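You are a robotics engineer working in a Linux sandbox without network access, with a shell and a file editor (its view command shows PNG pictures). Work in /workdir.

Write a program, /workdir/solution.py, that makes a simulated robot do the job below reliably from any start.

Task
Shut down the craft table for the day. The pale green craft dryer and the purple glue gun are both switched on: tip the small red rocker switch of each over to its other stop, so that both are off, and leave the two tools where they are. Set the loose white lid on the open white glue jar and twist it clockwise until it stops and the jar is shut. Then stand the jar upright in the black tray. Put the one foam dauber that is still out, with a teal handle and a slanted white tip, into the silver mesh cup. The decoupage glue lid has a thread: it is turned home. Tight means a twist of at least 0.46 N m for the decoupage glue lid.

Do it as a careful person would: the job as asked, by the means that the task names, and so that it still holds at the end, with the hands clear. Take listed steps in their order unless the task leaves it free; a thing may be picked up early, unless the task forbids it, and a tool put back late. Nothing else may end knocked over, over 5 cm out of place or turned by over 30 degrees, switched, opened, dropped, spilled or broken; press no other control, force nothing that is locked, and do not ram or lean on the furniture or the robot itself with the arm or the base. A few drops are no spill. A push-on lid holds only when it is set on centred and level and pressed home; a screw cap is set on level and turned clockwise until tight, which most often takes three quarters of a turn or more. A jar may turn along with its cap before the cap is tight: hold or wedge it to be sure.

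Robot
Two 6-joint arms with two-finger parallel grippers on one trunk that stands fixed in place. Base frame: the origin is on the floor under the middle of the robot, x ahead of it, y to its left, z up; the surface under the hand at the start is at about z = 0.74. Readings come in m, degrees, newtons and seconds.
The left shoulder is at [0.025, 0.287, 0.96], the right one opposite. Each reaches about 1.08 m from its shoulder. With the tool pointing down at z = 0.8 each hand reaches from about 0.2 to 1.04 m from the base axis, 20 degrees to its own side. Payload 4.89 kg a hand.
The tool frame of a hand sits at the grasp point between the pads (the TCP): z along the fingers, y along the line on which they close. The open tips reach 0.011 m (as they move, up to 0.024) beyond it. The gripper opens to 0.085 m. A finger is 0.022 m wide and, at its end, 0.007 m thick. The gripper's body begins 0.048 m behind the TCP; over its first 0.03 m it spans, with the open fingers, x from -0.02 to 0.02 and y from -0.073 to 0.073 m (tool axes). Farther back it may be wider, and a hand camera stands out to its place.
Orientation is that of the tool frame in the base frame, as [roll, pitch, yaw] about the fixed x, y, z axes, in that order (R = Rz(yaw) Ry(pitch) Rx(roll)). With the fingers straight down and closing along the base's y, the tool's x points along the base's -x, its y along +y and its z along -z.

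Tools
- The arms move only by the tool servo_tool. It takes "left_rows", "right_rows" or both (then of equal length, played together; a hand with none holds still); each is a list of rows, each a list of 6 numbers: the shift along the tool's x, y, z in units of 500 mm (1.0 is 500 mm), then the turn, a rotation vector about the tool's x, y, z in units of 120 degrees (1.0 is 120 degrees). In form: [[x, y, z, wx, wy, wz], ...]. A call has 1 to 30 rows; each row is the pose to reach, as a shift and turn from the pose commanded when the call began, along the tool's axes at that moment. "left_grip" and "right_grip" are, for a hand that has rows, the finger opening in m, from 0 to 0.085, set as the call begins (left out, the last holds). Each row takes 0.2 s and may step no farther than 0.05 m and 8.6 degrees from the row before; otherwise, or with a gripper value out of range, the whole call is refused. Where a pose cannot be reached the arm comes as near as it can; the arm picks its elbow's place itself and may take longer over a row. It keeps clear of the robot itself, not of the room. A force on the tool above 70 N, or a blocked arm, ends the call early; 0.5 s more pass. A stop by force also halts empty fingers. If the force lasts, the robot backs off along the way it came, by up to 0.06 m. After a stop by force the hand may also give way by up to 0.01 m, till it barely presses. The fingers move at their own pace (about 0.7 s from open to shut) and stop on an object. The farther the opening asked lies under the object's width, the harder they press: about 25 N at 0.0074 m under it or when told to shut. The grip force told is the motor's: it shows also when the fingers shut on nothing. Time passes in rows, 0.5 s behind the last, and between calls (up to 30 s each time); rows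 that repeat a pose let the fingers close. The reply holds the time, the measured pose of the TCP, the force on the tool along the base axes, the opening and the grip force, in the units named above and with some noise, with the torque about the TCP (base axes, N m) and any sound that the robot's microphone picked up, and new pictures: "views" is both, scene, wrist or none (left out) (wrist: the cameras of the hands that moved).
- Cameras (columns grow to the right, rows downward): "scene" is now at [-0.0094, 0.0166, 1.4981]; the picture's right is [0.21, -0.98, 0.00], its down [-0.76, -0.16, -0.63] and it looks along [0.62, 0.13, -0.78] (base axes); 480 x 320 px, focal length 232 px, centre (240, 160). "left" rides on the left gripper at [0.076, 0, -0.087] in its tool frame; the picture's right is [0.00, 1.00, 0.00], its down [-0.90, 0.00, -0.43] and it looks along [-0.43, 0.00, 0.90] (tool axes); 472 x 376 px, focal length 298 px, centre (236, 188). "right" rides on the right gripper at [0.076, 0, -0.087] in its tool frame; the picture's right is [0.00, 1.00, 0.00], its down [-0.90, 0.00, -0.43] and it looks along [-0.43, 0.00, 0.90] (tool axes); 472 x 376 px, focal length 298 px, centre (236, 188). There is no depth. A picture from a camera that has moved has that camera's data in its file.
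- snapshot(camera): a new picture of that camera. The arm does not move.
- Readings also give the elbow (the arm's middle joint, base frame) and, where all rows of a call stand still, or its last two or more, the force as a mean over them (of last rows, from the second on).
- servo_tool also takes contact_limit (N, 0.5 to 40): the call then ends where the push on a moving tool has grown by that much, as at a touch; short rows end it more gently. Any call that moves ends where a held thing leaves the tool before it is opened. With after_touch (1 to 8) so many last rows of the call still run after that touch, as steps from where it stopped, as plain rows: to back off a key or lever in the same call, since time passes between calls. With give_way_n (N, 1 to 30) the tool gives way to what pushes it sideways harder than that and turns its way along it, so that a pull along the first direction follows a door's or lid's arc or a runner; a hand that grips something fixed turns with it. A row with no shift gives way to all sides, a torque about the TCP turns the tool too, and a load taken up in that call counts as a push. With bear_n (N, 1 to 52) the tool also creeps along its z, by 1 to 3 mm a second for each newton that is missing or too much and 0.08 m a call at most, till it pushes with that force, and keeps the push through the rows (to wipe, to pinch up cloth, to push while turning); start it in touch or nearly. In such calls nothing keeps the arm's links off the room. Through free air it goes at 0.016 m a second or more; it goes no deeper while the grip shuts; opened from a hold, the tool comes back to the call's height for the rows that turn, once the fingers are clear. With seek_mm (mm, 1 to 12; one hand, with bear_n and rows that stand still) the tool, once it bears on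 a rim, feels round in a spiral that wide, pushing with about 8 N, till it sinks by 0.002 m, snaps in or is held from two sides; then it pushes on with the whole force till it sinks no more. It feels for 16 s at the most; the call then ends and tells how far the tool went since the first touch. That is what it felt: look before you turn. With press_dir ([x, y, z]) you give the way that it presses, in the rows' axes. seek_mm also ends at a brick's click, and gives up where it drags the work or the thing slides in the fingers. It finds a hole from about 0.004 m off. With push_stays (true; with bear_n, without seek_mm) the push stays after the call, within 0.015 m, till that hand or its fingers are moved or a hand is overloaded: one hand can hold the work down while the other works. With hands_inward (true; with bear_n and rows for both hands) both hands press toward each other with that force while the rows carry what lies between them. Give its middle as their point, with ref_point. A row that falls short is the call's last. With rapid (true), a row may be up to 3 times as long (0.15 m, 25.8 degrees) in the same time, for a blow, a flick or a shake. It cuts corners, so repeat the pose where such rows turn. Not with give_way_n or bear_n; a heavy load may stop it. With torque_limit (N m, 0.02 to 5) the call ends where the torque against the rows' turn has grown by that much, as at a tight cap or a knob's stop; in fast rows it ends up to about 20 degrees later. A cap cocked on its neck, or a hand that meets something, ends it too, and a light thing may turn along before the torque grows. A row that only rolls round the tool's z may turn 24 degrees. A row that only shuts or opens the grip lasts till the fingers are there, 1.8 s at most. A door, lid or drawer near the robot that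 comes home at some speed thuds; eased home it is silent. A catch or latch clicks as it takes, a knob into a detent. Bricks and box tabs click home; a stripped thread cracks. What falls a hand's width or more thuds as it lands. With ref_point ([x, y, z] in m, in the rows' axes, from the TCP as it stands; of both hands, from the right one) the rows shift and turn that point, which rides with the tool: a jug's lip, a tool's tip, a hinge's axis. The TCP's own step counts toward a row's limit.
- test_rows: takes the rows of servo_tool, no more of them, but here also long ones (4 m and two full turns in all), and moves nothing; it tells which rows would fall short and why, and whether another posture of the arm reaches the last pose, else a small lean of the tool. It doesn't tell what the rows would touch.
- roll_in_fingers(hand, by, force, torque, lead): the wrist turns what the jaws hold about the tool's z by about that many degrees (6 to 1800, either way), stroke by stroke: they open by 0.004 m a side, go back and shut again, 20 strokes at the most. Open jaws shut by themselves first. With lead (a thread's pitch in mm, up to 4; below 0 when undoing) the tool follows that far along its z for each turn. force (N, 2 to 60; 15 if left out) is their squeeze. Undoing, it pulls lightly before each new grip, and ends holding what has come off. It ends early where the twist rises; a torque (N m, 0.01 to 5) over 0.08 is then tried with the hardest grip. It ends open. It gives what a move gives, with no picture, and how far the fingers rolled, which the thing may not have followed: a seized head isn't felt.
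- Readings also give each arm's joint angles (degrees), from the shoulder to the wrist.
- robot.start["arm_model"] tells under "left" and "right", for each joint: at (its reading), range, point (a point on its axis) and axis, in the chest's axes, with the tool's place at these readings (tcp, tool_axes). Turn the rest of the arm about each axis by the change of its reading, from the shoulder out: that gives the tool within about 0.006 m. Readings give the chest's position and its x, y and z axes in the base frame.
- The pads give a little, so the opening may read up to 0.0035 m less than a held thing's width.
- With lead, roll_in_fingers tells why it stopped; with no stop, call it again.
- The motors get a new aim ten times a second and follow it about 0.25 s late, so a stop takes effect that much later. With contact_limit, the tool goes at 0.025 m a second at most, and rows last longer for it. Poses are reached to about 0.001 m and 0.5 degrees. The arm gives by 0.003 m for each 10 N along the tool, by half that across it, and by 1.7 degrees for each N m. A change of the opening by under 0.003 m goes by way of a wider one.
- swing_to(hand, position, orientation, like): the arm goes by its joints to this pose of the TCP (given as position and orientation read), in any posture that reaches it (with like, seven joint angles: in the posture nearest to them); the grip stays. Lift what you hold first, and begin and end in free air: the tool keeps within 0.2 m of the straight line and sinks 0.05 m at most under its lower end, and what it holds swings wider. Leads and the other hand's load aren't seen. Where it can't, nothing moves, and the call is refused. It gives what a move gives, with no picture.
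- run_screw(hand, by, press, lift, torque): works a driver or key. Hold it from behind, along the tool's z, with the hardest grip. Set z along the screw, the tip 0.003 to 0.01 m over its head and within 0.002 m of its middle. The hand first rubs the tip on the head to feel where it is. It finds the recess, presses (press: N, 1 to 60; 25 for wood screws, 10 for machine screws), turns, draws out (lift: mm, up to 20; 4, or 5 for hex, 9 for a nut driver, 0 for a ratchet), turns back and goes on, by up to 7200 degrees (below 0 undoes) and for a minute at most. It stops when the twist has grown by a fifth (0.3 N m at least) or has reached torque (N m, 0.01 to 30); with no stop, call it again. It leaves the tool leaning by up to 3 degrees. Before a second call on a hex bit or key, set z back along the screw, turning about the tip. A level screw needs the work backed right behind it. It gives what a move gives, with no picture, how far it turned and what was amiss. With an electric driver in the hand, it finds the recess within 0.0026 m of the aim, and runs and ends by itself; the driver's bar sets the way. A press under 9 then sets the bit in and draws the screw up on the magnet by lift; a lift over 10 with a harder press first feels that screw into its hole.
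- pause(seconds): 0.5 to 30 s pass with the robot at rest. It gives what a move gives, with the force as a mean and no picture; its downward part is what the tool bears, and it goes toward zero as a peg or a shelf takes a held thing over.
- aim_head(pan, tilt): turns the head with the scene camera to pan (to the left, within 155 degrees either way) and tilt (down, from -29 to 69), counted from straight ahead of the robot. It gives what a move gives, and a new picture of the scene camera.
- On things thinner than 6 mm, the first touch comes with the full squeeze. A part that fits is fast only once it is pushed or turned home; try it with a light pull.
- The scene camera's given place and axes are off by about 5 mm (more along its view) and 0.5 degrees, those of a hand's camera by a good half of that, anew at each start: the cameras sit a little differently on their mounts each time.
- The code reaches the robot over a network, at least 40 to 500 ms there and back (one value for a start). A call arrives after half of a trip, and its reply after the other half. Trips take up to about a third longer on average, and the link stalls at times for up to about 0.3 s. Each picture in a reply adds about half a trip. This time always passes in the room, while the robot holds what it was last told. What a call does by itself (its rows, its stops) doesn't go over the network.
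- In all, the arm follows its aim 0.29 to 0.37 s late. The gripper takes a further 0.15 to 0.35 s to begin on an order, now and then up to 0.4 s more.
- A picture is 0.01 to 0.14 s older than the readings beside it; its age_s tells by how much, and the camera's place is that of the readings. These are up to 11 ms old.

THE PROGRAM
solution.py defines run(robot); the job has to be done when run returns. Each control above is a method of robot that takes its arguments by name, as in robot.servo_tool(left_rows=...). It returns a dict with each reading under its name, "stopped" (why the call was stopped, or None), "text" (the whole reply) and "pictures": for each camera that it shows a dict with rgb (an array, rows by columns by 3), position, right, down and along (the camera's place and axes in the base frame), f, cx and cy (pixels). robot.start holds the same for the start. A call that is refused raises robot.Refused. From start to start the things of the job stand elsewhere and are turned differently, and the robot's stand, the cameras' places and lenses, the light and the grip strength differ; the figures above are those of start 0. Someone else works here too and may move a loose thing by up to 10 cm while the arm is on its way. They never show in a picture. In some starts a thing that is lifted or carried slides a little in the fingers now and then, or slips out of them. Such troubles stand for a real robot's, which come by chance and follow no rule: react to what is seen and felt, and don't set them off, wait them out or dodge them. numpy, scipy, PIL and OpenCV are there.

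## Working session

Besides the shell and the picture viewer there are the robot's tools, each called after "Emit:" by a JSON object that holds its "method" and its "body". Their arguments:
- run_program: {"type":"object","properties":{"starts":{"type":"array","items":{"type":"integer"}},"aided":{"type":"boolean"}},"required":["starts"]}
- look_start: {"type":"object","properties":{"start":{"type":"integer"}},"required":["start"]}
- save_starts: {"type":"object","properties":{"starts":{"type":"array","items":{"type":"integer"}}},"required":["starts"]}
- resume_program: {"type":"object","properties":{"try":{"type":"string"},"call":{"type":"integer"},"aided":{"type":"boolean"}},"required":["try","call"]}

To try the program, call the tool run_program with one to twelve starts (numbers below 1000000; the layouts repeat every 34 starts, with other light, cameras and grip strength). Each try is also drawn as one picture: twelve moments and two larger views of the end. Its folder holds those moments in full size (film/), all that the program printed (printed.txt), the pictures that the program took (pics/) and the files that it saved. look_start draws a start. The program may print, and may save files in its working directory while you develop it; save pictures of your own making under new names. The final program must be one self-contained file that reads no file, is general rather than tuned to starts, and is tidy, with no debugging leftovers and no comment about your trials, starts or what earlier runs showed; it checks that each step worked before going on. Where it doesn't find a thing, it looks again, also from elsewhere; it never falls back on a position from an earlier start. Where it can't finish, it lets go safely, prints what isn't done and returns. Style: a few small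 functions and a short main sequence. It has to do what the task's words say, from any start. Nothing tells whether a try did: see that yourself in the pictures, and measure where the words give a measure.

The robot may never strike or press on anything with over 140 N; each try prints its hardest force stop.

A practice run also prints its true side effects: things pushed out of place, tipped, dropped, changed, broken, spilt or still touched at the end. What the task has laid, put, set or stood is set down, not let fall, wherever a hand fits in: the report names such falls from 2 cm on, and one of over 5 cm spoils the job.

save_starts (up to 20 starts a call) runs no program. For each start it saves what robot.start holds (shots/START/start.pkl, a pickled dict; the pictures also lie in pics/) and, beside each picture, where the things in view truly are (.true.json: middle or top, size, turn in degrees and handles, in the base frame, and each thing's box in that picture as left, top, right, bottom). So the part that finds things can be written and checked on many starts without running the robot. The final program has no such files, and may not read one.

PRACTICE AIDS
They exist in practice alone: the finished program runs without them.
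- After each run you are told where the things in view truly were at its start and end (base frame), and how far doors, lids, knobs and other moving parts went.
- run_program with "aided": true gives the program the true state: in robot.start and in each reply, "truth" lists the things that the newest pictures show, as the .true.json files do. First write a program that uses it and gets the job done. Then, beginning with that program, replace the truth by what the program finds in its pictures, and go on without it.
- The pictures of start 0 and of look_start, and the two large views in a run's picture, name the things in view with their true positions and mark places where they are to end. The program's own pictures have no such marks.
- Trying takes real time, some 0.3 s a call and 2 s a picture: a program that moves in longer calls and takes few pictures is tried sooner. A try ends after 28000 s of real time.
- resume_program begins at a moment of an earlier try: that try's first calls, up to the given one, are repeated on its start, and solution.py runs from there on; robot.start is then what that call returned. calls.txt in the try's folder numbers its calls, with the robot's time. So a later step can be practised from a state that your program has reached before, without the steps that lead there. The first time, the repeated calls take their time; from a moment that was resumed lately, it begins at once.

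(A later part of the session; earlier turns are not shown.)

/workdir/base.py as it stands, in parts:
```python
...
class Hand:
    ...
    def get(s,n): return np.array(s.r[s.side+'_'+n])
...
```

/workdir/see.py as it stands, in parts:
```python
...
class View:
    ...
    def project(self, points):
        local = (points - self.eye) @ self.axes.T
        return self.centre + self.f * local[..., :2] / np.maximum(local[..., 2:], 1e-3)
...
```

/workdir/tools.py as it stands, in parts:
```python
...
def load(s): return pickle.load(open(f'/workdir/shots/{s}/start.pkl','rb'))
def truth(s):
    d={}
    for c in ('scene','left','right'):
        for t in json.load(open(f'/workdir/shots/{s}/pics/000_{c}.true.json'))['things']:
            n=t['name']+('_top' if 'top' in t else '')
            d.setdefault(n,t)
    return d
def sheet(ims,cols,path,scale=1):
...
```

View /workdir/v/a.png

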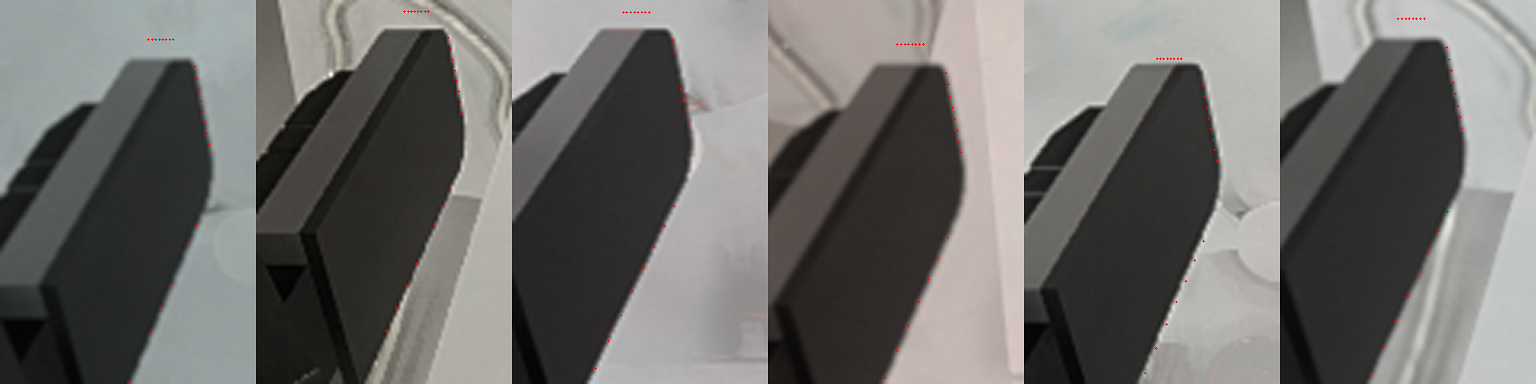

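```bash
cd /workdir && ls && cat tools.py && cat base.py && cat see.py && cat t2.py
```

```text
base.py
exp.py
geo.py
pics
runs
see.py
shots
solution.py
start0
t1.py
t2.py
tools.py
v
import pickle, json, numpy as np, cv2
from PIL import Image
def load(s): return pickle.load(open(f'/workdir/shots/{s}/start.pkl','rb'))
def truth(s):
    d={}
    for c in ('scene','left','right'):
        for t in json.load(open(f'/workdir/shots/{s}/pics/000_{c}.true.json'))['things']:
            n=t['name']+('_top' if 'top' in t else '')
            d.setdefault(n,t)
    return d
def sheet(ims,cols,path,scale=1):
    h=max(i.shape[0] for i in ims); w=max(i.shape[1] for i in ims)
    rows=(len(ims)+cols-1)//cols
    S=np.zeros((rows*h,cols*w,3),np.uint8)
    for k,i in enumerate(ims):
        if i.ndim==2: i=np.dstack([i]*3)
        S[k//cols*h:k//cols*h+i.shape[0],k%cols*w:k%cols*w+i.shape[1]]=i
    if scale!=1: S=cv2.resize(S,None,fx=scale,fy=scale,interpolation=cv2.INTER_CUBIC)
    Image.fromarray(S).save(path)
def rd(run,name):
    import glob
    d=glob.glob(f'/workdir/runs/{run}*')[0]
    j=json.load(open(f'{d}/pics/{name}.json'))
    p={k:(np.array(v) if isinstance(v,list) else v) for k,v in j.items()}
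    p['rgb']=np.array(Image.open(f'{d}/pics/{name}.png').convert('RGB'))
    return p
def crop(im,cx,cy,w,h,s):
    M=np.array([[s,0,-(cx-w/2)*s],[0,s,-(cy-h/2)*s]],float)
    return cv2.warpAffine(im,M,(int(w*s),int(h*s)),flags=cv2.INTER_CUBIC)
def proj(p,X):
    d=np.array(X,float)-p['position']; z=d@p['along']
    return np.stack([p['cx']+p['f']*(d@p['right'])/z,p['cy']+p['f']*(d@p['down'])/z],-1)
def runsheet(run,cols,path,pick=None,scale=1):
    import glob,os
    f=sorted(glob.glob(glob.glob(f'/workdir/runs/{run}*')[0]+'/pics/*.png'))
    f=[x for x in f if '/000_' not in x]
    if pick is not None: f=[f[i] for i in pick if i<len(f)] if not isinstance(pick,slice) else f[pick]
    ims=[]
    for x in f:
        im=np.array(Image.open(x).convert('RGB'))
        cv2.putText(im,os.path.basename(x)[:-4],(5,20),0,0.6,(255,255,0),2); ims.append(im)
    sheet(ims,cols,path,scale); print(len(f))
def ortho(p,O,U,V,ur,vr,res=0.0004,grid=0.01):
    us=np.arange(ur[0],ur[1],res); vs=np.arange(vr[1],vr[0],-res)
    X=np.array(O)+us[None,:,None]*np.array(U)+vs[:,None,None]*np.array(V)
    uv=proj(p,X).astype(np.float32)
    im=cv2.remap(p['rgb'],uv[...,0]-0.5,uv[...,1]-0.5,cv2.INTER_CUBIC)
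    im=np.clip(255*(im/255.)**0.7,0,255).astype(np.uint8)
    ov=im.copy()
    for u in np.arange(np.ceil(ur[0]/grid),ur[1]/grid):
        x=int((u*grid-ur[0])/res); cv2.line(ov,(x,0),(x,im.shape[0]),(0,255,255) if u else (255,255,0),1)
        if u%2==0: cv2.putText(im,'%d'%round(u*grid*1000),(x-8,12),0,0.4,(255,255,0),1)
    for v in np.arange(np.ceil(vr[0]/grid),vr[1]/grid):
        y=int((vr[1]-v*grid)/res); cv2.line(ov,(0,y),(im.shape[1],y),(0,255,255) if v else (255,255,0),1)
        if v%2==0: cv2.putText(im,'%d'%round(v*grid*1000),(0,y+4),0,0.4,(255,255,0),1)
    return cv2.addWeighted(im,0.75,ov,0.25,0)
import numpy as np, pickle
from scipy.spatial.transform import Rotation as Rot
UP=np.array([0,0,1.])
def tool(yaw=0,lean=0,roll=0):
    return (Rot.from_euler('ZY',[yaw,-lean],degrees=True)*Rot.from_euler('y',180,degrees=True)*Rot.from_euler('z',roll,degrees=True)).as_matrix()
def unit(a): return np.array([np.cos(np.radians(a)),np.sin(np.radians(a)),0])
class Hand:
    def __init__(s,robot,side):
        s.robot=robot; s.side=side; s.r=robot.start; s.sync()
        if 'arm_model' in robot.start:
            s.m={k:np.array(v) for k,v in robot.start['arm_model'][side].items()}
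        s.chest=np.array(robot.start['chest position'])
    def get(s,n): return np.array(s.r[s.side+'_'+n])
    def pose(s): return s.get('position'),Rot.from_euler('xyz',s.get('orientation'),degrees=True).as_matrix()
    def sync(s): s.p,s.R=s.pose()
    def fk(s,q):
        R=np.eye(3); t=s.chest.copy(); pts=[];ax=[]
        for a,p,d in zip(s.m['axis'],s.m['point'],np.radians(q-s.m['at'])):
            pts.append(R@p+t); ax.append(R@a)
            J=Rot.from_rotvec(a*d).as_matrix()
            t=t+R@(p-J@p); R=R@J
        return R@s.m['tcp']+t,R@s.m['tool_axes'].T,np.array(pts),np.array(ax)
    def ik(s,p,R,q):
        q=np.array(q,float)
        for _ in range(60):
            p0,R0,pts,ax=s.fk(q)
            e=np.r_[p-p0,0.3*Rot.from_matrix(R@R0.T).as_rotvec()]
            if np.linalg.norm(e)<3e-4: return q
            J=np.vstack([np.cross(ax,p0-pts).T,0.3*ax.T])
            d=np.degrees(J.T@np.linalg.solve(J@J.T+1e-4*np.eye(6),e))
            q=np.clip(q+d*min(1,20/np.abs(d).max()),*s.m['range'].T)
    def go(s,p,R=None,grip=None,step=0.04,hold=1,turn=8,quiet=False,**kw):
        R=s.R if R is None else R; p=np.array(p,float)
        d=s.R.T@(p-s.p); w=Rot.from_matrix(s.R.T@R).as_rotvec(degrees=True)
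        n=int(max(np.linalg.norm(d)/step,np.linalg.norm(w)/turn))+1
        rows=[list(d*min(k/n,1)/0.5)+list(w*min(k/n,1)/120) for k in range(1,n+1+hold)]
        assert len(rows)<=30
        if grip is not None: kw[s.side+'_grip']=grip
        s.r=s.robot.servo_tool(**{s.side+'_rows':rows},**kw)
        s.p,s.R=p,R
        pm,Rm=s.pose()
        if not quiet: print(s.side,np.round(p,3),'err',np.round((pm-p)*1000,1),np.round(Rot.from_matrix(Rm@R.T).as_rotvec(degrees=True),1),'F',s.get('force'),'T',s.get('ft_torque'),'w',s.get('gripper_width'),s.get('finger_force'),s.r['stopped'] or '', {k:v for k,v in s.r.items() if 'sound' in k} or '')
        if s.r['stopped']: s.sync()
        return s.r
    def swing(s,p,R,like):
        s.r=s.robot.swing_to(hand=s.side,position=list(p),orientation=list(Rot.from_matrix(R).as_euler('xyz',degrees=True)),like=[float(x) for x in like])
        s.p,s.R=np.array(p,float),R
        print('swing',s.get('position'),s.get('joint angles'),s.r['stopped'])
def T(r,n):
    for t in r['truth']:
        if t['name']==n and 'centre' in t: return t
import cv2
import numpy as np
from scipy import ndimage
from scipy.spatial.transform import Rotation
TABLE=0.74
UP=np.array([0,0,1.])
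def grid(*axes):
    return np.stack(np.meshgrid(*axes, indexing="ij"), -1).reshape(-1, len(axes))

class View:
    def __init__(self, picture, shift=0.0):
        self.eye = np.array(picture["position"]) + shift
        self.axes = np.array([picture[k] for k in ("right", "down", "along")])
        self.f, self.centre = picture["f"], np.array([picture["cx"], picture["cy"]]) - 0.5
        rgb = np.asarray(picture["rgb"], np.float32)
        flat = rgb[::3, ::3].reshape(-1, 3)
        bright = flat.sum(1)
        white = np.median(flat[bright >= np.percentile(bright, 65)], axis=0)
        self.rgb = rgb / white
        self.grey = self.rgb.mean(2)
    def project(self, points):
        local = (points - self.eye) @ self.axes.T
        return self.centre + self.f * local[..., :2] / np.maximum(local[..., 2:], 1e-3)
    def sample(self, image, points, outside=0.0):
        uv = self.project(points)
        return ndimage.map_coordinates(image, [uv[..., 1], uv[..., 0]], order=1, cval=outside)
def climb(score, start, span, steps=9, rounds=4):
    best, span = np.array(start, float), np.array(span, float)
    for _ in range(rounds):
        trials = best + grid(*[np.linspace(-s, s, steps) if s else [0] for s in span])
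        values = score(trials)
        best, span = trials[np.argmax(values)], span * 2.5 / (steps - 1)
    return best, values.max()
def finger_probes(width, tip=0.011, e=0.0006):
    y=width/2
    t=np.linspace(0,1,8)[:,None]
    line=lambda a,b:np.array(a)+t*(np.array(b)-np.array(a))
    edges=[(line([.011,y+.002,tip],[.011,y+.005,tip]),[.6,0,.8]),
           (line([.007,y,tip],[-.005,y,tip]),[0,-1,0]),
           (line([-.011,y,tip-.008],[-.011,y,tip-.03]),[0,-1,0])]
    P=np.vstack([p for p,n in edges]); N=np.vstack([np.tile(n,(8,1)) for p,n in edges])
    P=np.vstack([P,P*[1,-1,1]]); N=np.vstack([N,N*[1,-1,1]])
    return P,N
def mount_error(replies, side):
    views=[View(r['pictures'][side]) for r in replies]
    image=np.sqrt(cv2.GaussianBlur(np.minimum(np.max([v.grey for v in views],0),1),(0,0),0.8))
    r=replies[-1]; p=np.array(r[side+'_position']); R=Rotation.from_euler('xyz',r[side+'_orientation'],degrees=True).as_matrix()
    P,N=finger_probes(0.085)
    def score(d,e):
        X=P[None]-d[:,None]
        return (views[-1].sample(image,(X+e*N)@R.T+p)-views[-1].sample(image,(X-e*N)@R.T+p)).mean(1)
    d,_=climb(lambda d:score(d,0.0012),[0,0,0],[.012]*3,17,1)
    return climb(lambda d:score(d,0.0006),d,[.003]*3,9,3)
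from tools import *
from see import *
SS=[1,3,4,6,7,9,12,16,17,19,21,22]
ims=[];D=[]
for s in SS:
    rs=pickle.load(open(f'runs/008_start{s}/survey.pkl','rb'))
    for side in ('left','right'):
        d,v=mount_error(rs,side); D.append(d)
        r=rs[-1]; p=np.array(r[side+'_position']); R=Rotation.from_euler('xyz',r[side+'_orientation'],degrees=True).as_matrix()
        V=View(r['pictures'][side],R@d)
        if s in (1,3,4) :
            im=np.max([x['pictures'][side]['rgb'] for x in rs],0)
            c=cv2.resize(im[220:340,70:150],None,fx=4,fy=4,interpolation=cv2.INTER_CUBIC)
            for u in V.project(finger_probes(0.085)[0]@R.T+p): cv2.circle(c,(int((u[0]-70+.5)*4),int((u[1]-220+.5)*4)),1,(255,0,0),-1)
            ims.append(c)
        print(s,side,np.round(d*1000,1),round(v,2),end=' | ')
    print()
print(np.mean(D,0)*1000,np.std(D,0)*1000)
sheet(ims,6,'v/a.png',0.8)
```

```bash
cd /workdir && cat geo.py && cat exp.py && ls runs && ls runs/008_start1 runs/008_start1/pics
```

```text
from tools import *
from base import *
class FR: 
    def __init__(s,n): s.start=load(n)
def box(x,y,z,n=0.004):
    g=[np.linspace(a,b,max(2,int((b-a)/n)+1)) for a,b in (x,y,z)]
    return np.stack(np.meshgrid(*g),-1).reshape(-1,3)
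def hand_pts(w):
    tip=np.interp(w,[0,0.05,0.085],[0.024,0.021,0.011]); P=[]
    for s in (1,-1):
        a=[box((-.011,.011),(w/2,w/2+.007),(tip-.006,tip)),box((-.011,.011),(w/2,w/2+.013),(tip-.04,tip-.006))]
        k1=np.array([w/2+0.033,tip-0.047]); k2=np.array([np.interp(w,[0,.05,.085],[.062,.069,.071]),-np.interp(w,[0,.05,.085],[.065,.08,.092])])
        for t in np.linspace(0,1,10):
            y,z=k1+(k2-k1)*t
            a.append(box((-.007,.007),(0,y),(z-.002,z+.002)) if z<-0.048 else box((-.014,.014),(w/2,y),(z-.002,z+.002)))
        P.append(np.vstack(a)*[1,s,1])
    P+=[box((-.02,.02),(-.042,.042),(-.09,-.048)),box((.065,.1),(-.013,.013),(-.117,-.08)),box((-.055,-.03),(-.018,.018),(-.125,-.08))]
    a=np.linspace(0,6.28,30)
    P+=[np.c_[.04*np.cos(a),.04*np.sin(a),np.full(30,-d)] for d in np.arange(.09,.28,.01)]
    return np.vstack(P)
def seg(P,a,b):
    a,b=np.array(a,float),np.array(b,float); t=np.clip((P-a)@(b-a)/((b-a)@(b-a)),0,1)
    return np.linalg.norm(P-a-t[:,None]*(b-a),axis=1)
def both(robot,hands,poses,**kw):
    plan=[]
    for h,(p,R) in zip(hands,poses):
        plan.append((h.R.T@(np.array(p)-h.p),Rot.from_matrix(h.R.T@R).as_rotvec(degrees=True)))
    n=int(max(max(np.linalg.norm(d)/0.04,np.linalg.norm(w)/8) for d,w in plan))+1
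    for h,(d,w),(p,R) in zip(hands,plan,poses):
        kw[h.side+'_rows']=[list(d*min(k/n,1)/0.5)+list(w*min(k/n,1)/120) for k in range(1,n+2)]
        h.p,h.R=np.array(p),R
    return robot.servo_tool(**kw)
def run(robot):
    H=Hand(robot,'left'),Hand(robot,'right')
    out=[]
    for poses in [(([0.42,0.12,1.08],tool(0,-10)),([0.42,-0.25,1.08],tool(0,-10))),
                  (([0.62,0.12,1.05],tool(-20,-5)),([0.62,-0.3,1.05],tool(20,-5))),
                  (([0.85,0.25,1.05],tool(-10,10)),([0.85,-0.15,1.03],tool(10,10)))]:
        r=both(robot,H,poses,views='wrist'); out.append(r)
    pickle.dump(out,open('survey.pkl','wb'))
003_start0
004_start0
005_start0
006_start0
007_start0
008_start1
008_start12
008_start16
008_start17
008_start19
008_start21
008_start22
008_start3
008_start4
008_start6
008_start7
008_start9
runs/008_start1:
calls.txt
film
film.png
pics
printed.txt
solution.py
survey.pkl

runs/008_start1/pics:
000_left.json
000_left.png
000_right.json
000_right.png
000_scene.json
000_scene.png
001_left.json
001_left.png
001_right.json
001_right.png
002_left.json
002_left.png
002_right.json
002_right.png
003_left.json
003_left.png
003_right.json
003_right.png
```

```bash
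cd /workdir && cat > t3.py <<'E'
from tools import *
ims=[]
for s in (1,3,19):
    rs=pickle.load(open(f'runs/008_start{s}/survey.pkl','rb'))
    for side in ('left','right'):
        for r in rs: ims.append(r['pictures'][side]['rgb'])
sheet(ims[:12],3,'v/a.png',1.0)
print(rs[0].keys()); print(rs[0]['truth'][:3]); print(rs[0]['pictures']['left'].keys())
for s in (1,3,4,6,7,9,12,16,17,19,21,22):
    rs=pickle.load(open(f'runs/008_start{s}/survey.pkl','rb'))
    print(s,[round(rs[0]['pictures'][k]['f']) for k in ('left','right')],[rs[0]['pictures'][k]['rgb'].shape for k in ('left',)],rs[0]['pictures']['left']['cx'],rs[0]['pictures']['left']['cy'])
E
python3 t3.py
```

```text
dict_keys(['stopped', 'text', 'time', 'left_position', 'left_orientation', 'left_force', 'left_ft_torque', 'left_gripper_width', 'left_finger_force', 'left_joint angles', 'left_elbow', 'right_position', 'right_orientation', 'right_force', 'right_ft_torque', 'right_gripper_width', 'right_finger_force', 'right_joint angles', 'right_elbow', "left joints allow a turn about the tool's z of", "right joints allow a turn about the tool's z of", 'chest position', 'chest axes', 'head pan, tilt', 'truth', 'pictures'])
[{'name': 'decoupage glue jar', 'centre': [0.628, -0.038, 0.788], 'size': [0.056, 0.056, 0.096], 'yaw': 0.0, 'tilt': 0, 'foot_top_z': [0.74, 0.836]}, {'name': 'black drip tray', 'top': [0.464, -0.005, 0.743], 'size': [0.083, 0.134], 'yaw': 18.0}, {'name': 'chisel foam dauber', 'centre': [0.603, -0.131, 0.76], 'size': [0.031, 0.031, 0.04], 'yaw': -135.0, 'tilt': 0, 'foot_top_z': [0.74, 0.78]}]
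dict_keys(['position', 'right', 'down', 'along', 'f', 'cx', 'cy', 'age_s', 'rgb'])
1 [298, 298] [(376, 472, 3)] 236.0 188.0
3 [298, 298] [(376, 472, 3)] 236.0 188.0
4 [298, 298] [(376, 472, 3)] 236.0 188.0
6 [298, 298] [(376, 472, 3)] 236.0 188.0
7 [298, 298] [(376, 472, 3)] 236.0 188.0
9 [298, 298] [(376, 472, 3)] 236.0 188.0
12 [298, 298] [(376, 472, 3)] 236.0 188.0
16 [298, 298] [(376, 472, 3)] 236.0 188.0
17 [298, 298] [(376, 472, 3)] 236.0 188.0
19 [298, 298] [(376, 472, 3)] 236.0 188.0
21 [298, 298] [(376, 472, 3)] 236.0 188.0
22 [298, 298] [(376, 472, 3)] 236.0 188.0
```

View /workdir/v/a.png

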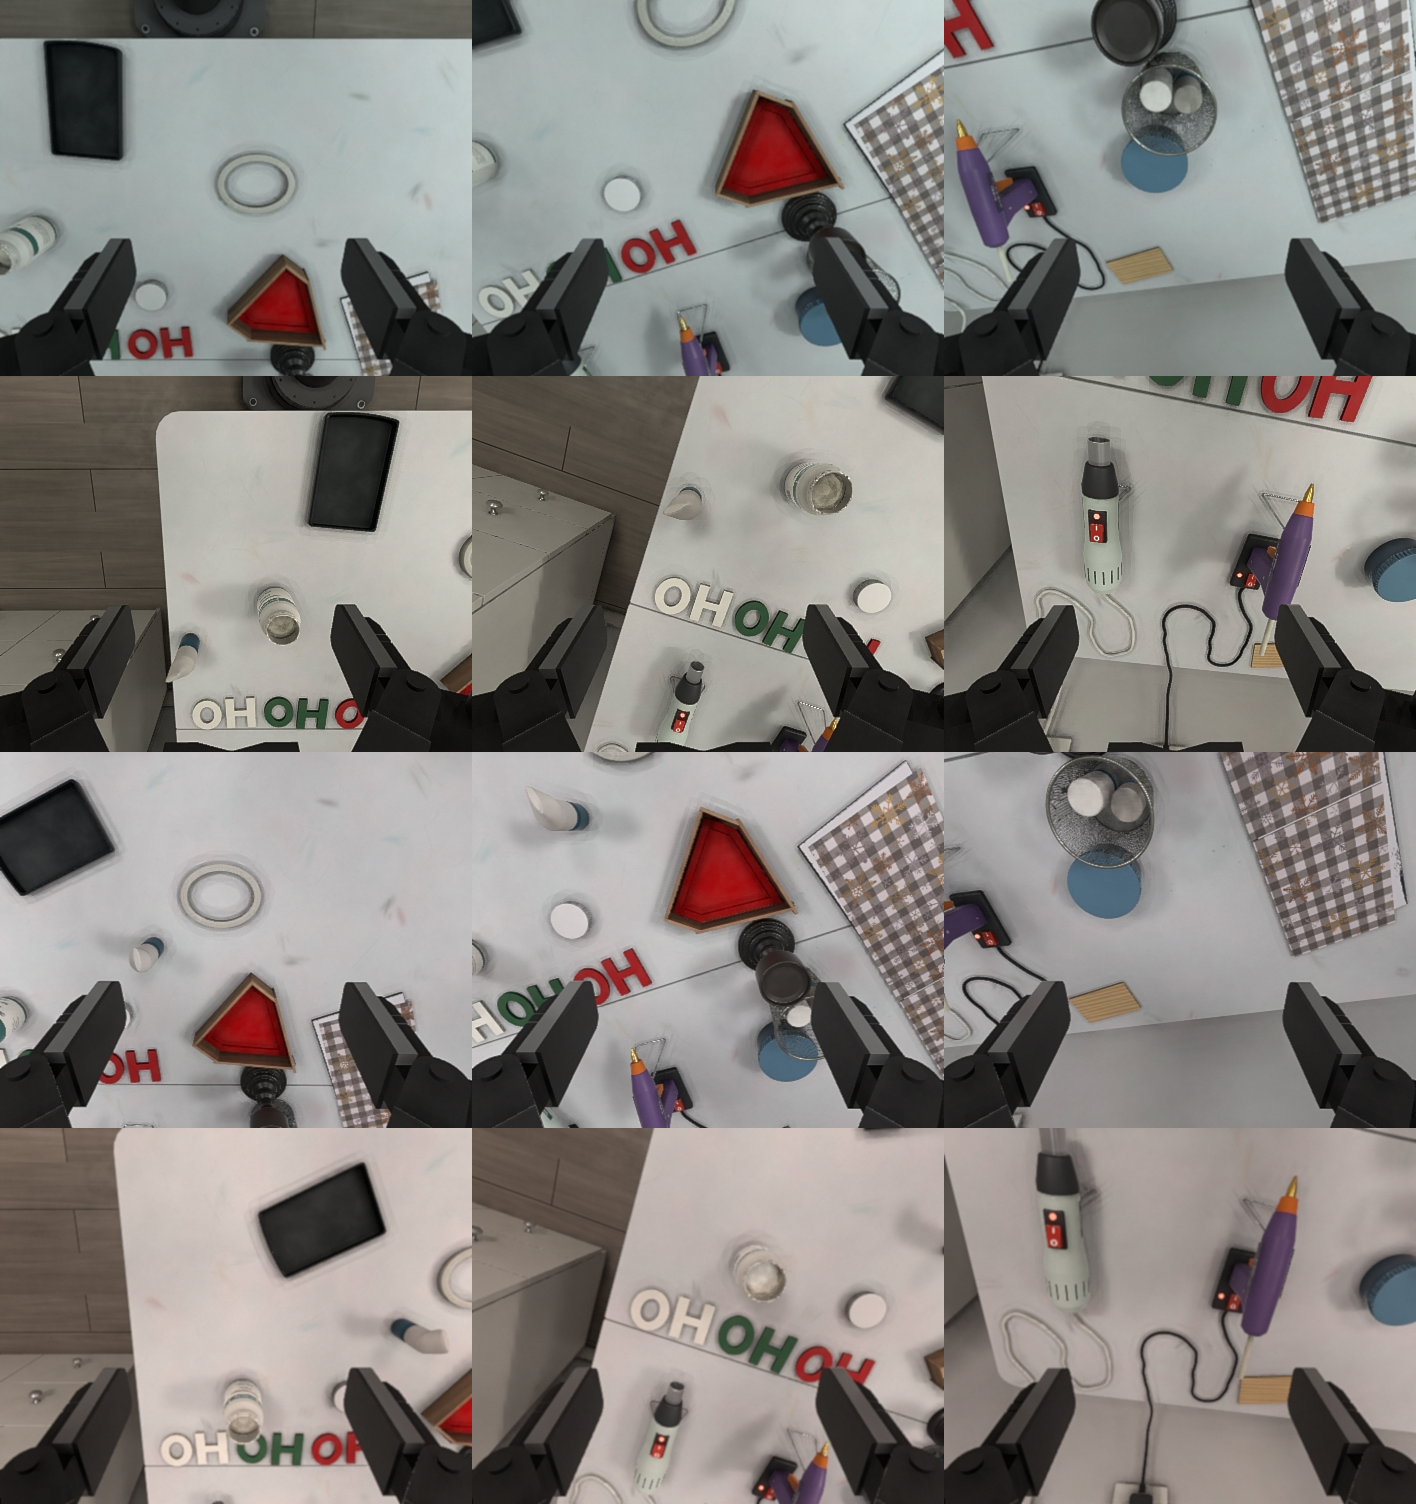

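```bash
cd /workdir && cat > t3.py <<'E'
from tools import *
for s in (0,1,3,12,19,22):
    t=truth(s)
    print(s,' | '.join(f"{k[:22]} {v.get('centre',v.get('top'))} {v.get('yaw')}" for k,v in t.items() if any(w in k for w in ('dryer','gun','lid','cup'))))
print([ (k,v) for k,v in truth(0).items() if 'gun' in k or 'dryer' in k])
import collections
for s in range(24):
    t=truth(s)
    f=lambda n:np.array([v.get('centre',v.get('top')) for k,v in t.items() if k==n][0][:2]) if n in t else np.array([np.nan]*2)
    if s==0: print(list(t))
E
python3 t3.py
```

```text
0 craft dryer switch [0.946, -0.226, 0.801] None | glue gun switch [1.019, -0.005, 0.753] None | mesh pen cup [0.868, 0.239, 0.792] -90.0 | decoupage glue lid [0.66, -0.02, 0.747] -90.0
1 craft dryer switch [0.946, -0.226, 0.801] None | glue gun switch [1.019, -0.005, 0.753] None | mesh pen cup [0.868, 0.239, 0.792] -90.0 | decoupage glue lid [0.66, -0.02, 0.747] -90.0
3 craft dryer switch [0.896, -0.276, 0.801] None | glue gun switch [0.969, -0.055, 0.753] None | mesh pen cup [0.818, 0.189, 0.792] -90.0 | decoupage glue lid [0.61, -0.07, 0.747] -90.0
12 craft dryer switch [0.896, -0.226, 0.801] None | mesh pen cup [0.818, 0.239, 0.792] -90.0 | decoupage glue lid [0.61, -0.02, 0.747] -90.0
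19 craft dryer switch [0.896, -0.076, 0.801] None | glue gun switch [0.969, 0.145, 0.753] None | mesh pen cup [0.818, 0.389, 0.792] -90.0 | decoupage glue lid [0.61, 0.13, 0.747] -90.0
22 craft dryer switch [0.896, -0.226, 0.801] None | glue gun switch [0.969, -0.005, 0.753] None | mesh pen cup [1.032, 0.225, 0.792] 89.0 | decoupage glue lid [0.61, -0.02, 0.747] -90.0
[('craft dryer switch', {'name': 'craft dryer switch', 'centre': [0.946, -0.226, 0.801], 'handles': [[0.938, -0.227, 0.803]], 'moves': 'turns', 'axis': [0.05, -1.0, -0.01], 'pivot': [0.946, -0.226, 0.799], 'now': 10.0, 'shut_open': [-10.0, 10.0]}), ('glue gun switch', {'name': 'glue gun switch', 'centre': [1.019, -0.005, 0.753], 'handles': [[1.011, -0.005, 0.755]], 'moves': 'turns', 'axis': [-0.04, -1.0, 0.0], 'pivot': [1.019, -0.005, 0.751], 'now': 10.0, 'shut_open': [-10.0, 10.0]})]
['craft dryer switch', 'glue gun switch', 'decoupage glue jar', 'black drip tray_top', 'chisel foam dauber', 'mesh pen cup', 'chisel foam dauber head', 'masking tape roll', 'house-shaped wooden box', 'red house plaque', 'black drip tray', 'black candle holder', 'decoupage glue lid', 'white h letter', 'green o letter', 'round foam dauber head']
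```

```bash
cd /workdir && cat > t3.py <<'E'
from tools import *
from see import *
SS=[1,3,4,6,7,9,12,16,17,19,21,22]
def TT(rs):
    d={}
    for r in rs:
        for t in r['truth']:
            d.setdefault(t['name']+('_top' if 'top' in t else ''),t)
    return d
np.set_printoptions(precision=2,suppress=True,linewidth=200)
for s in SS[:12]:
    rs=pickle.load(open(f'runs/008_start{s}/survey.pkl','rb')); t=TT(rs)
    C=lambda n:np.array(t[n].get('centre',t[n].get('top')))
    out={}
    for r in rs:
        for side in ('left','right'):
            V=View(r['pictures'][side])
            def col(n,p):
                u=V.project(p)
                if 10<u[0]<460 and 10<u[1]<225: out.setdefault(n,[]).append(V.rgb[int(u[1])-1:int(u[1])+2,int(u[0])-1:int(u[0])+2].mean((0,1)))
            def front(n,r,z):
                c=C(n); d=V.eye-c; d[2]=0
                if np.linalg.norm(d)<0.12: return np.array([9,9,0.])
                d/=np.linalg.norm(d); c=c+r*d; c[2]=z; return c
            col('teal',front('chisel foam dauber',.0155,.758))
            col('band',front('decoupage glue jar',.028,.80))
            col('tray',C('black drip tray_top'))
            col('lid',C('decoupage glue lid')+[0,0,.007])
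            col('green',C('craft dryer switch')+[.025,0,0])
            col('red',C('craft dryer switch')+[0,.004,0])
            if 'glue gun switch' in t: col('purple',C('glue gun switch')+[-.07,0,.09])
            col('letter',C('green o letter')+[0,.018,0]) if 'green o letter' in t else 0
            col('tub',C('craft dryer switch')+[.011,.426,-.016])
    print(s,' '.join(f"{k}{np.median(v,0)}" for k,v in out.items()).replace('0.','.'))
E
python3 t3.py
```

```text
1 tray[.17 .19 .19] lid[1.12 1.1  1.1 ] band[.75 .73 .7 ] purple[.54 .44 .63] tub[.43 .59 .69] green[.98 1.04 .99] red[.82 .26 .2 ]
3 teal[.29 .35 .37] tray[.21 .23 .23] lid[1.07 1.06 1.05] letter[.25 .38 .28] tub[.47 .63 .75] green[.95 1.   .95] red[.83 .25 .2 ] purple[.47 .37 .56]
4 band[.81 .8  .77] tray[.22 .24 .24] teal[.3  .37 .42] lid[1.11 1.09 1.09] purple[.5  .4  .58] tub[.45 .62 .72] green[1.02 1.08 1.03] red[.85 .29 .24]
6 teal[.2  .29 .34] band[.8  .8  .78] tray[.22 .23 .24] lid[1.11 1.1  1.09] purple[.55 .44 .65] tub[.42 .58 .69] green[.91 .95 .91] red[.84 .26 .2 ]
7 band[.57 .62 .6 ] tray[.16 .18 .18] teal[.21 .29 .33] lid[1.11 1.1  1.09] purple[.57 .46 .67] tub[.43 .58 .69] green[.89 .94 .89] red[.84 .25 .19]
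9 teal[.2  .28 .32] tray[.19 .2  .2 ] band[.78 .78 .75] lid[1.11 1.1  1.09] purple[.56 .45 .67] tub[.43 .59 .69] green[.88 .93 .89] red[.63 .25 .23]
12 band[.71 .73 .7 ] tray[.18 .19 .19] teal[.29 .36 .4 ] lid[1.12 1.11 1.1 ] letter[.26 .41 .29] purple[.56 .44 .67] tub[.44 .61 .71] green[.99 1.04 .99] red[.95 .3  .24]
16 tray[.18 .2  .2 ] teal[.51 .54 .55] lid[1.07 1.06 1.05] tub[.44 .6  .7 ] green[.97 1.02 .98] red[.29 .16 .15] purple[.48 .38 .56]
17 teal[.41 .47 .49] band[.77 .76 .73] tray[.22 .24 .24] lid[1.09 1.08 1.08] purple[.51 .4  .6 ] tub[.44 .6  .7 ] green[.87 .92 .88] red[.84 .27 .21]
19 tray[.18 .2  .2 ] teal[.34 .4  .43] band[.84 .85 .82] lid[1.1  1.08 1.08] letter[.26 .43 .31] purple[.61 .49 .74] tub[.44 .6  .71] green[.84 .89 .85] red[1.17 .81 .77]
21 band[.73 .73 .7 ] tray[.19 .2  .2 ] lid[1.1  1.09 1.08] letter[.43 .46 .44] purple[.48 .38 .56] tub[.44 .59 .7 ] green[.98 1.03 .99] red[1.   .51 .46]
22 band[.3  .45 .43] tray[.16 .17 .18] teal[.18 .26 .3 ] lid[1.09 1.07 1.07] letter[.21 .35 .24] purple[.5 .4 .6] tub[.44 .61 .72] green[.96 1.02 .97] red[.92 .22 .15]
```

```bash
cd /workdir && cat > see.py <<'E'
import cv2
import numpy as np
from scipy import ndimage, signal
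from scipy.spatial.transform import Rotation
TABLE=0.74
UP=np.array([0,0,1.])
def grid(*axes):
    return np.stack(np.meshgrid(*axes, indexing="ij"), -1).reshape(-1, len(axes))
def ramp(value, low, high):
    return np.clip((value - low) / (high - low), 0, 1)

class View:
    def __init__(self, picture, shift=0.0):
        self.eye = np.array(picture["position"]) + shift
        self.axes = np.array([picture[k] for k in ("right", "down", "along")])
        self.f, self.centre = picture["f"], np.array([picture["cx"], picture["cy"]]) - 0.5
        rgb = np.asarray(picture["rgb"], np.float32)
        flat = rgb[::3, ::3].reshape(-1, 3)
        bright = flat.sum(1)
        white = np.median(flat[bright >= np.percentile(bright, 65)], axis=0)
        self.rgb = rgb / white
        self.grey = self.rgb.mean(2)
        rows, columns = np.indices(self.grey.shape)
        self.open = np.float32((rows < 225) | (abs(columns - self.centre[0]) < 90) & (rows < 360))
        r, g, b = cv2.split(cv2.GaussianBlur(self.rgb, (0, 0), 0.8) + 0.03)
        self.colour = dict(
            black=ramp(self.grey, 0.42, 0.3),
            teal=ramp(b / r, 1.15, 1.35) * ramp(b / g, 1.0, 1.08) * ramp(g / r, 1.1, 1.2) * ramp(g, 0.58, 0.48),
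            blue=ramp(b / r, 1.15, 1.35),
            band=ramp(g / r, 1.1, 1.25) * ramp(b / g, 0.82, 0.9) * ramp(b / g, 1.08, 1.02),
            purple=ramp(b / g, 1.15, 1.3) * ramp(r / g, 1.05, 1.15) * ramp(b / r, 0.95, 1.05),
            orange=ramp(r / g, 1.3, 1.5) * ramp(g / b, 1.3, 1.6),
            red=ramp(r / g, 1.6, 2.2) * ramp(g / b, 1.6, 1.35),
            mint=ramp(2 * g / (r + b), 1.02, 1.04) * ramp(g, 0.55, 0.7),
            white=ramp(self.grey, 0.92, 1.03))
    def project(self, points):
        local = (points - self.eye) @ self.axes.T
        return self.centre + self.f * local[..., :2] / np.maximum(local[..., 2:], 1e-3)
    def sample(self, image, points):
        uv = np.float32(self.project(points))
        return cv2.remap(image, uv[..., 0], uv[..., 1], cv2.INTER_LINEAR)

class Patch:
    def __init__(self, middle, half, step):
        self.step = step
        x, y = (np.arange(-h, h + step / 2, step) for h in np.broadcast_to(half, 2))
        self.xy = np.stack(np.meshgrid(x, y, indexing="ij"), -1) + middle[:2]
    def at(self, height):
        return np.dstack([self.xy, np.full(self.xy.shape[:2], TABLE + height)])
    def offsets(self, radius):
        n = int(radius / self.step) + 1
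        x, y = np.mgrid[-n:n + 1, -n:n + 1] * self.step
        return x + 1j * y
    def mean(self, image, outer, inner=0.0):
        rho = abs(self.offsets(outer))
        kernel = (rho <= outer) & (rho >= inner)
        return cv2.filter2D(np.float32(image), -1, np.float32(kernel / kernel.sum()))

def circle(view, patch, height, radius, bright=False):
    grey = ndimage.gaussian_filter(view.sample(view.grey, patch.at(height)), 0.0006 / patch.step)
    dx, dy = np.gradient(grey, patch.step)
    edge = (dx + 1j * dy) / (np.hypot(dx, dy) + 15)
    offset = patch.offsets(radius + 0.004)
    weight = np.exp(-((abs(offset) - radius) / max(patch.step, 0.0008)) ** 2)
    inward = np.exp(-1j * np.angle(offset))
    if not bright:
        edge, inward = edge * edge / (abs(edge) + 1e-6), inward * inward
    return signal.fftconvolve(edge, weight * inward / weight.sum(), "same").real

def share(view, patch, colour, height, outer, inner=0.0):
    return patch.mean(view.sample(view.colour[colour], patch.at(height)), outer, inner)

def facing(view, patch, colour, height, radius):
    points = patch.at(height)
    towards = (view.eye - points) * [1, 1, 0]
    points += radius * towards / (np.linalg.norm(towards, axis=2, keepdims=True) + 1e-6)
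    return view.sample(view.colour[colour], points)

def lid(view, patch, h=0.015):
    return circle(view, patch, h, 0.0252, True) * ramp(share(view, patch, "white", h, 0.021), 0.3, 0.8) * ramp(share(view, patch, "white", h, 0.008), 0.3, 0.8), h
def jar(view, patch):
    return circle(view, patch, 0.096, 0.0222) * ramp(patch.mean(view.sample(view.grey, patch.at(0.096)), 0.022), 0.4, 0.55), 0.096
def cup(view, patch):
    return circle(view, patch, 0.103, 0.0455), 0.103
def dauber(view, patch):
    return patch.mean(facing(view, patch, "teal", 0.018, 0.012), 0.014) * ramp(share(view, patch, "blue", 0.018, 0.045, 0.03), 0.25, 0.08), 0.018
def tray(view, patch):
    return share(view, patch, "black", 0.008, 0.08) * ramp(share(view, patch, "black", 0.008, 0.045), 0.6, 0.95) * ramp(share(view, patch, "black", 0.008, 0.125, 0.1), 0.7, 0.3), 0.008
def dryer(view, patch):
    return share(view, patch, "red", 0.062, 0.009) * ramp(share(view, patch, "mint", 0.055, 0.035, 0.015), 0.05, 0.25), 0.062
def gun(view, patch):
    return share(view, patch, "purple", 0.09, 0.03), 0.09

def fuse(thing, views, patch):
    total = count = 0
    for view in views:
        score, height = thing(view, patch)
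        seen = ramp(patch.mean(view.sample(view.open, patch.at(height)), 0.02), 0.7, 1)
        total, count = total + seen * score, count + seen
    return total / (count + 0.5)
E
cat > t3.py <<'E'
from tools import *
from see import *
import time
SS=[1,3,4,6,7,9,12,16,17,19,21,22]
def TT(rs):
    d={}
    for r in rs:
        for t in r['truth']:
            d.setdefault(t['name']+('_top' if 'top' in t else ''),t)
    return d
N=dict(lid='decoupage glue lid',jar='decoupage glue jar',cup='mesh pen cup',dauber='chisel foam dauber',tray='black drip tray_top',dryer='craft dryer switch',gun='craft dryer switch')
P=Patch(np.array([.68,0.03]),[.5,.55],.002)
for s in SS:
    rs=pickle.load(open(f'runs/008_start{s}/survey.pkl','rb')); t=TT(rs)
    V=[View(r['pictures'][k]) for r in rs for k in ('left','right')]
    t0=time.time(); o=[]
    for n in N:
        m=fuse(globals()[n],V,P); c=np.array(t[N[n]].get('centre',t[N[n]].get('top')))[:2]
        if n=='gun': c=c+[0,.221]
        near=np.linalg.norm(P.xy-c,axis=2)<.04
        i=np.unravel_index(np.argmax(m*near),m.shape); j=np.unravel_index(np.argmax(m*(np.linalg.norm(P.xy-c,axis=2)>.07)),m.shape)
        o.append(f"{n} {m[i]:.2f}/{m[j]:.2f} {np.linalg.norm(P.xy[i]-c)*1000:.0f}"+(str(np.round(P.xy[j],2)) if m[j]>.7*m[i] else ''))
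    print(s,' | '.join(o).replace('0.','.'),round(time.time()-t0))
E
python3 t3.py
```

```text
1 lid .43/.20 3 | jar .25/.38 8[ .71 -.31] | cup .32/.30 4[.44 .14] | dauber .28/.07 4 | tray .59/.40 4 | dryer .56/.00 9 | gun .65/.25 9 5
3 lid .32/.29 6[ 1.07 -.14] | jar .32/.42 1[ .59 -.02] | cup .25/.29 4[.4 .1] | dauber .36/.03 4 | tray .58/.33 1 | dryer .62/.00 2 | gun .57/.27 29 4
4 lid .43/.21 4 | jar .39/.40 5[ .71 -.31] | cup .27/.29 6[.44 .14] | dauber .12/.12 5[.87 .25] | tray .59/.36 2 | dryer .63/.00 8 | gun .67/.29 5 3
6 lid .17/.24 3[.72 .35] | jar .30/.32 1[1.07 .11] | cup .15/.27 1[.4  .18] | dauber .58/.01 4 | tray .59/.32 6 | dryer .58/.00 10 | gun .69/.30 4 4
7 lid .42/.23 2 | jar .29/.33 1[1.06 .11] | cup .22/.29 4[.4  .18] | dauber .54/.02 3 | tray .49/.35 4[.65 .25] | dryer .64/.00 2 | gun .69/.27 8 5
9 lid .21/.26 3[.71 .35] | jar .35/.32 6[1.06 .11] | cup .27/.30 1[.4  .19] | dauber .52/.02 1 | tray .58/.30 2 | dryer .61/.00 4 | gun .67/.29 14 5
12 lid .23/.25 4[.72 .3 ] | jar .27/.34 6[ 1.06 -.04] | cup .24/.29 5[.4  .15] | dauber .16/.13 6[.91 .17] | tray .59/.33 3 | dryer .60/.00 4 | gun .68/.24 10 4
16 lid .28/.27 6[ 1.12 -.14] | jar .32/.40 5[ .64 -.03] | cup .33/.29 3[.45 .1 ] | dauber .14/.01 10 | tray .57/.40 14 | dryer .65/.00 4 | gun .53/.27 14 4
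17 lid .24/.25 2[.71 .35] | jar .27/.33 3[1.06 .11] | cup .22/.29 1[.4  .18] | dauber .22/.01 4 | tray .59/.26 6 | dryer .61/.00 10 | gun .67/.31 3 4
19 lid .53/.31 0 | jar .29/.33 3[.4  .27] | cup .23/.31 2[.4  .26] | dauber .51/.08 5 | tray .61/.40 6 | dryer .43/.00 2 | gun .56/.24 5 5
21 lid .23/.25 2[ 1.15 -.2 ] | jar .24/.33 1[ 1.06 -.03] | cup .17/.27 4[.4  .15] | dauber .17/.03 5 | tray .59/.37 4 | dryer .63/.00 6 | gun .70/.27 2 5
22 lid .45/.27 0 | jar .32/.37 2[.6  .01] | cup .32/.30 4[.87 .21] | dauber .53/.37 1[1.04 .21] | tray .49/.35 4[.66 .21] | dryer .59/.00 6 | gun .70/.24 9 5
```

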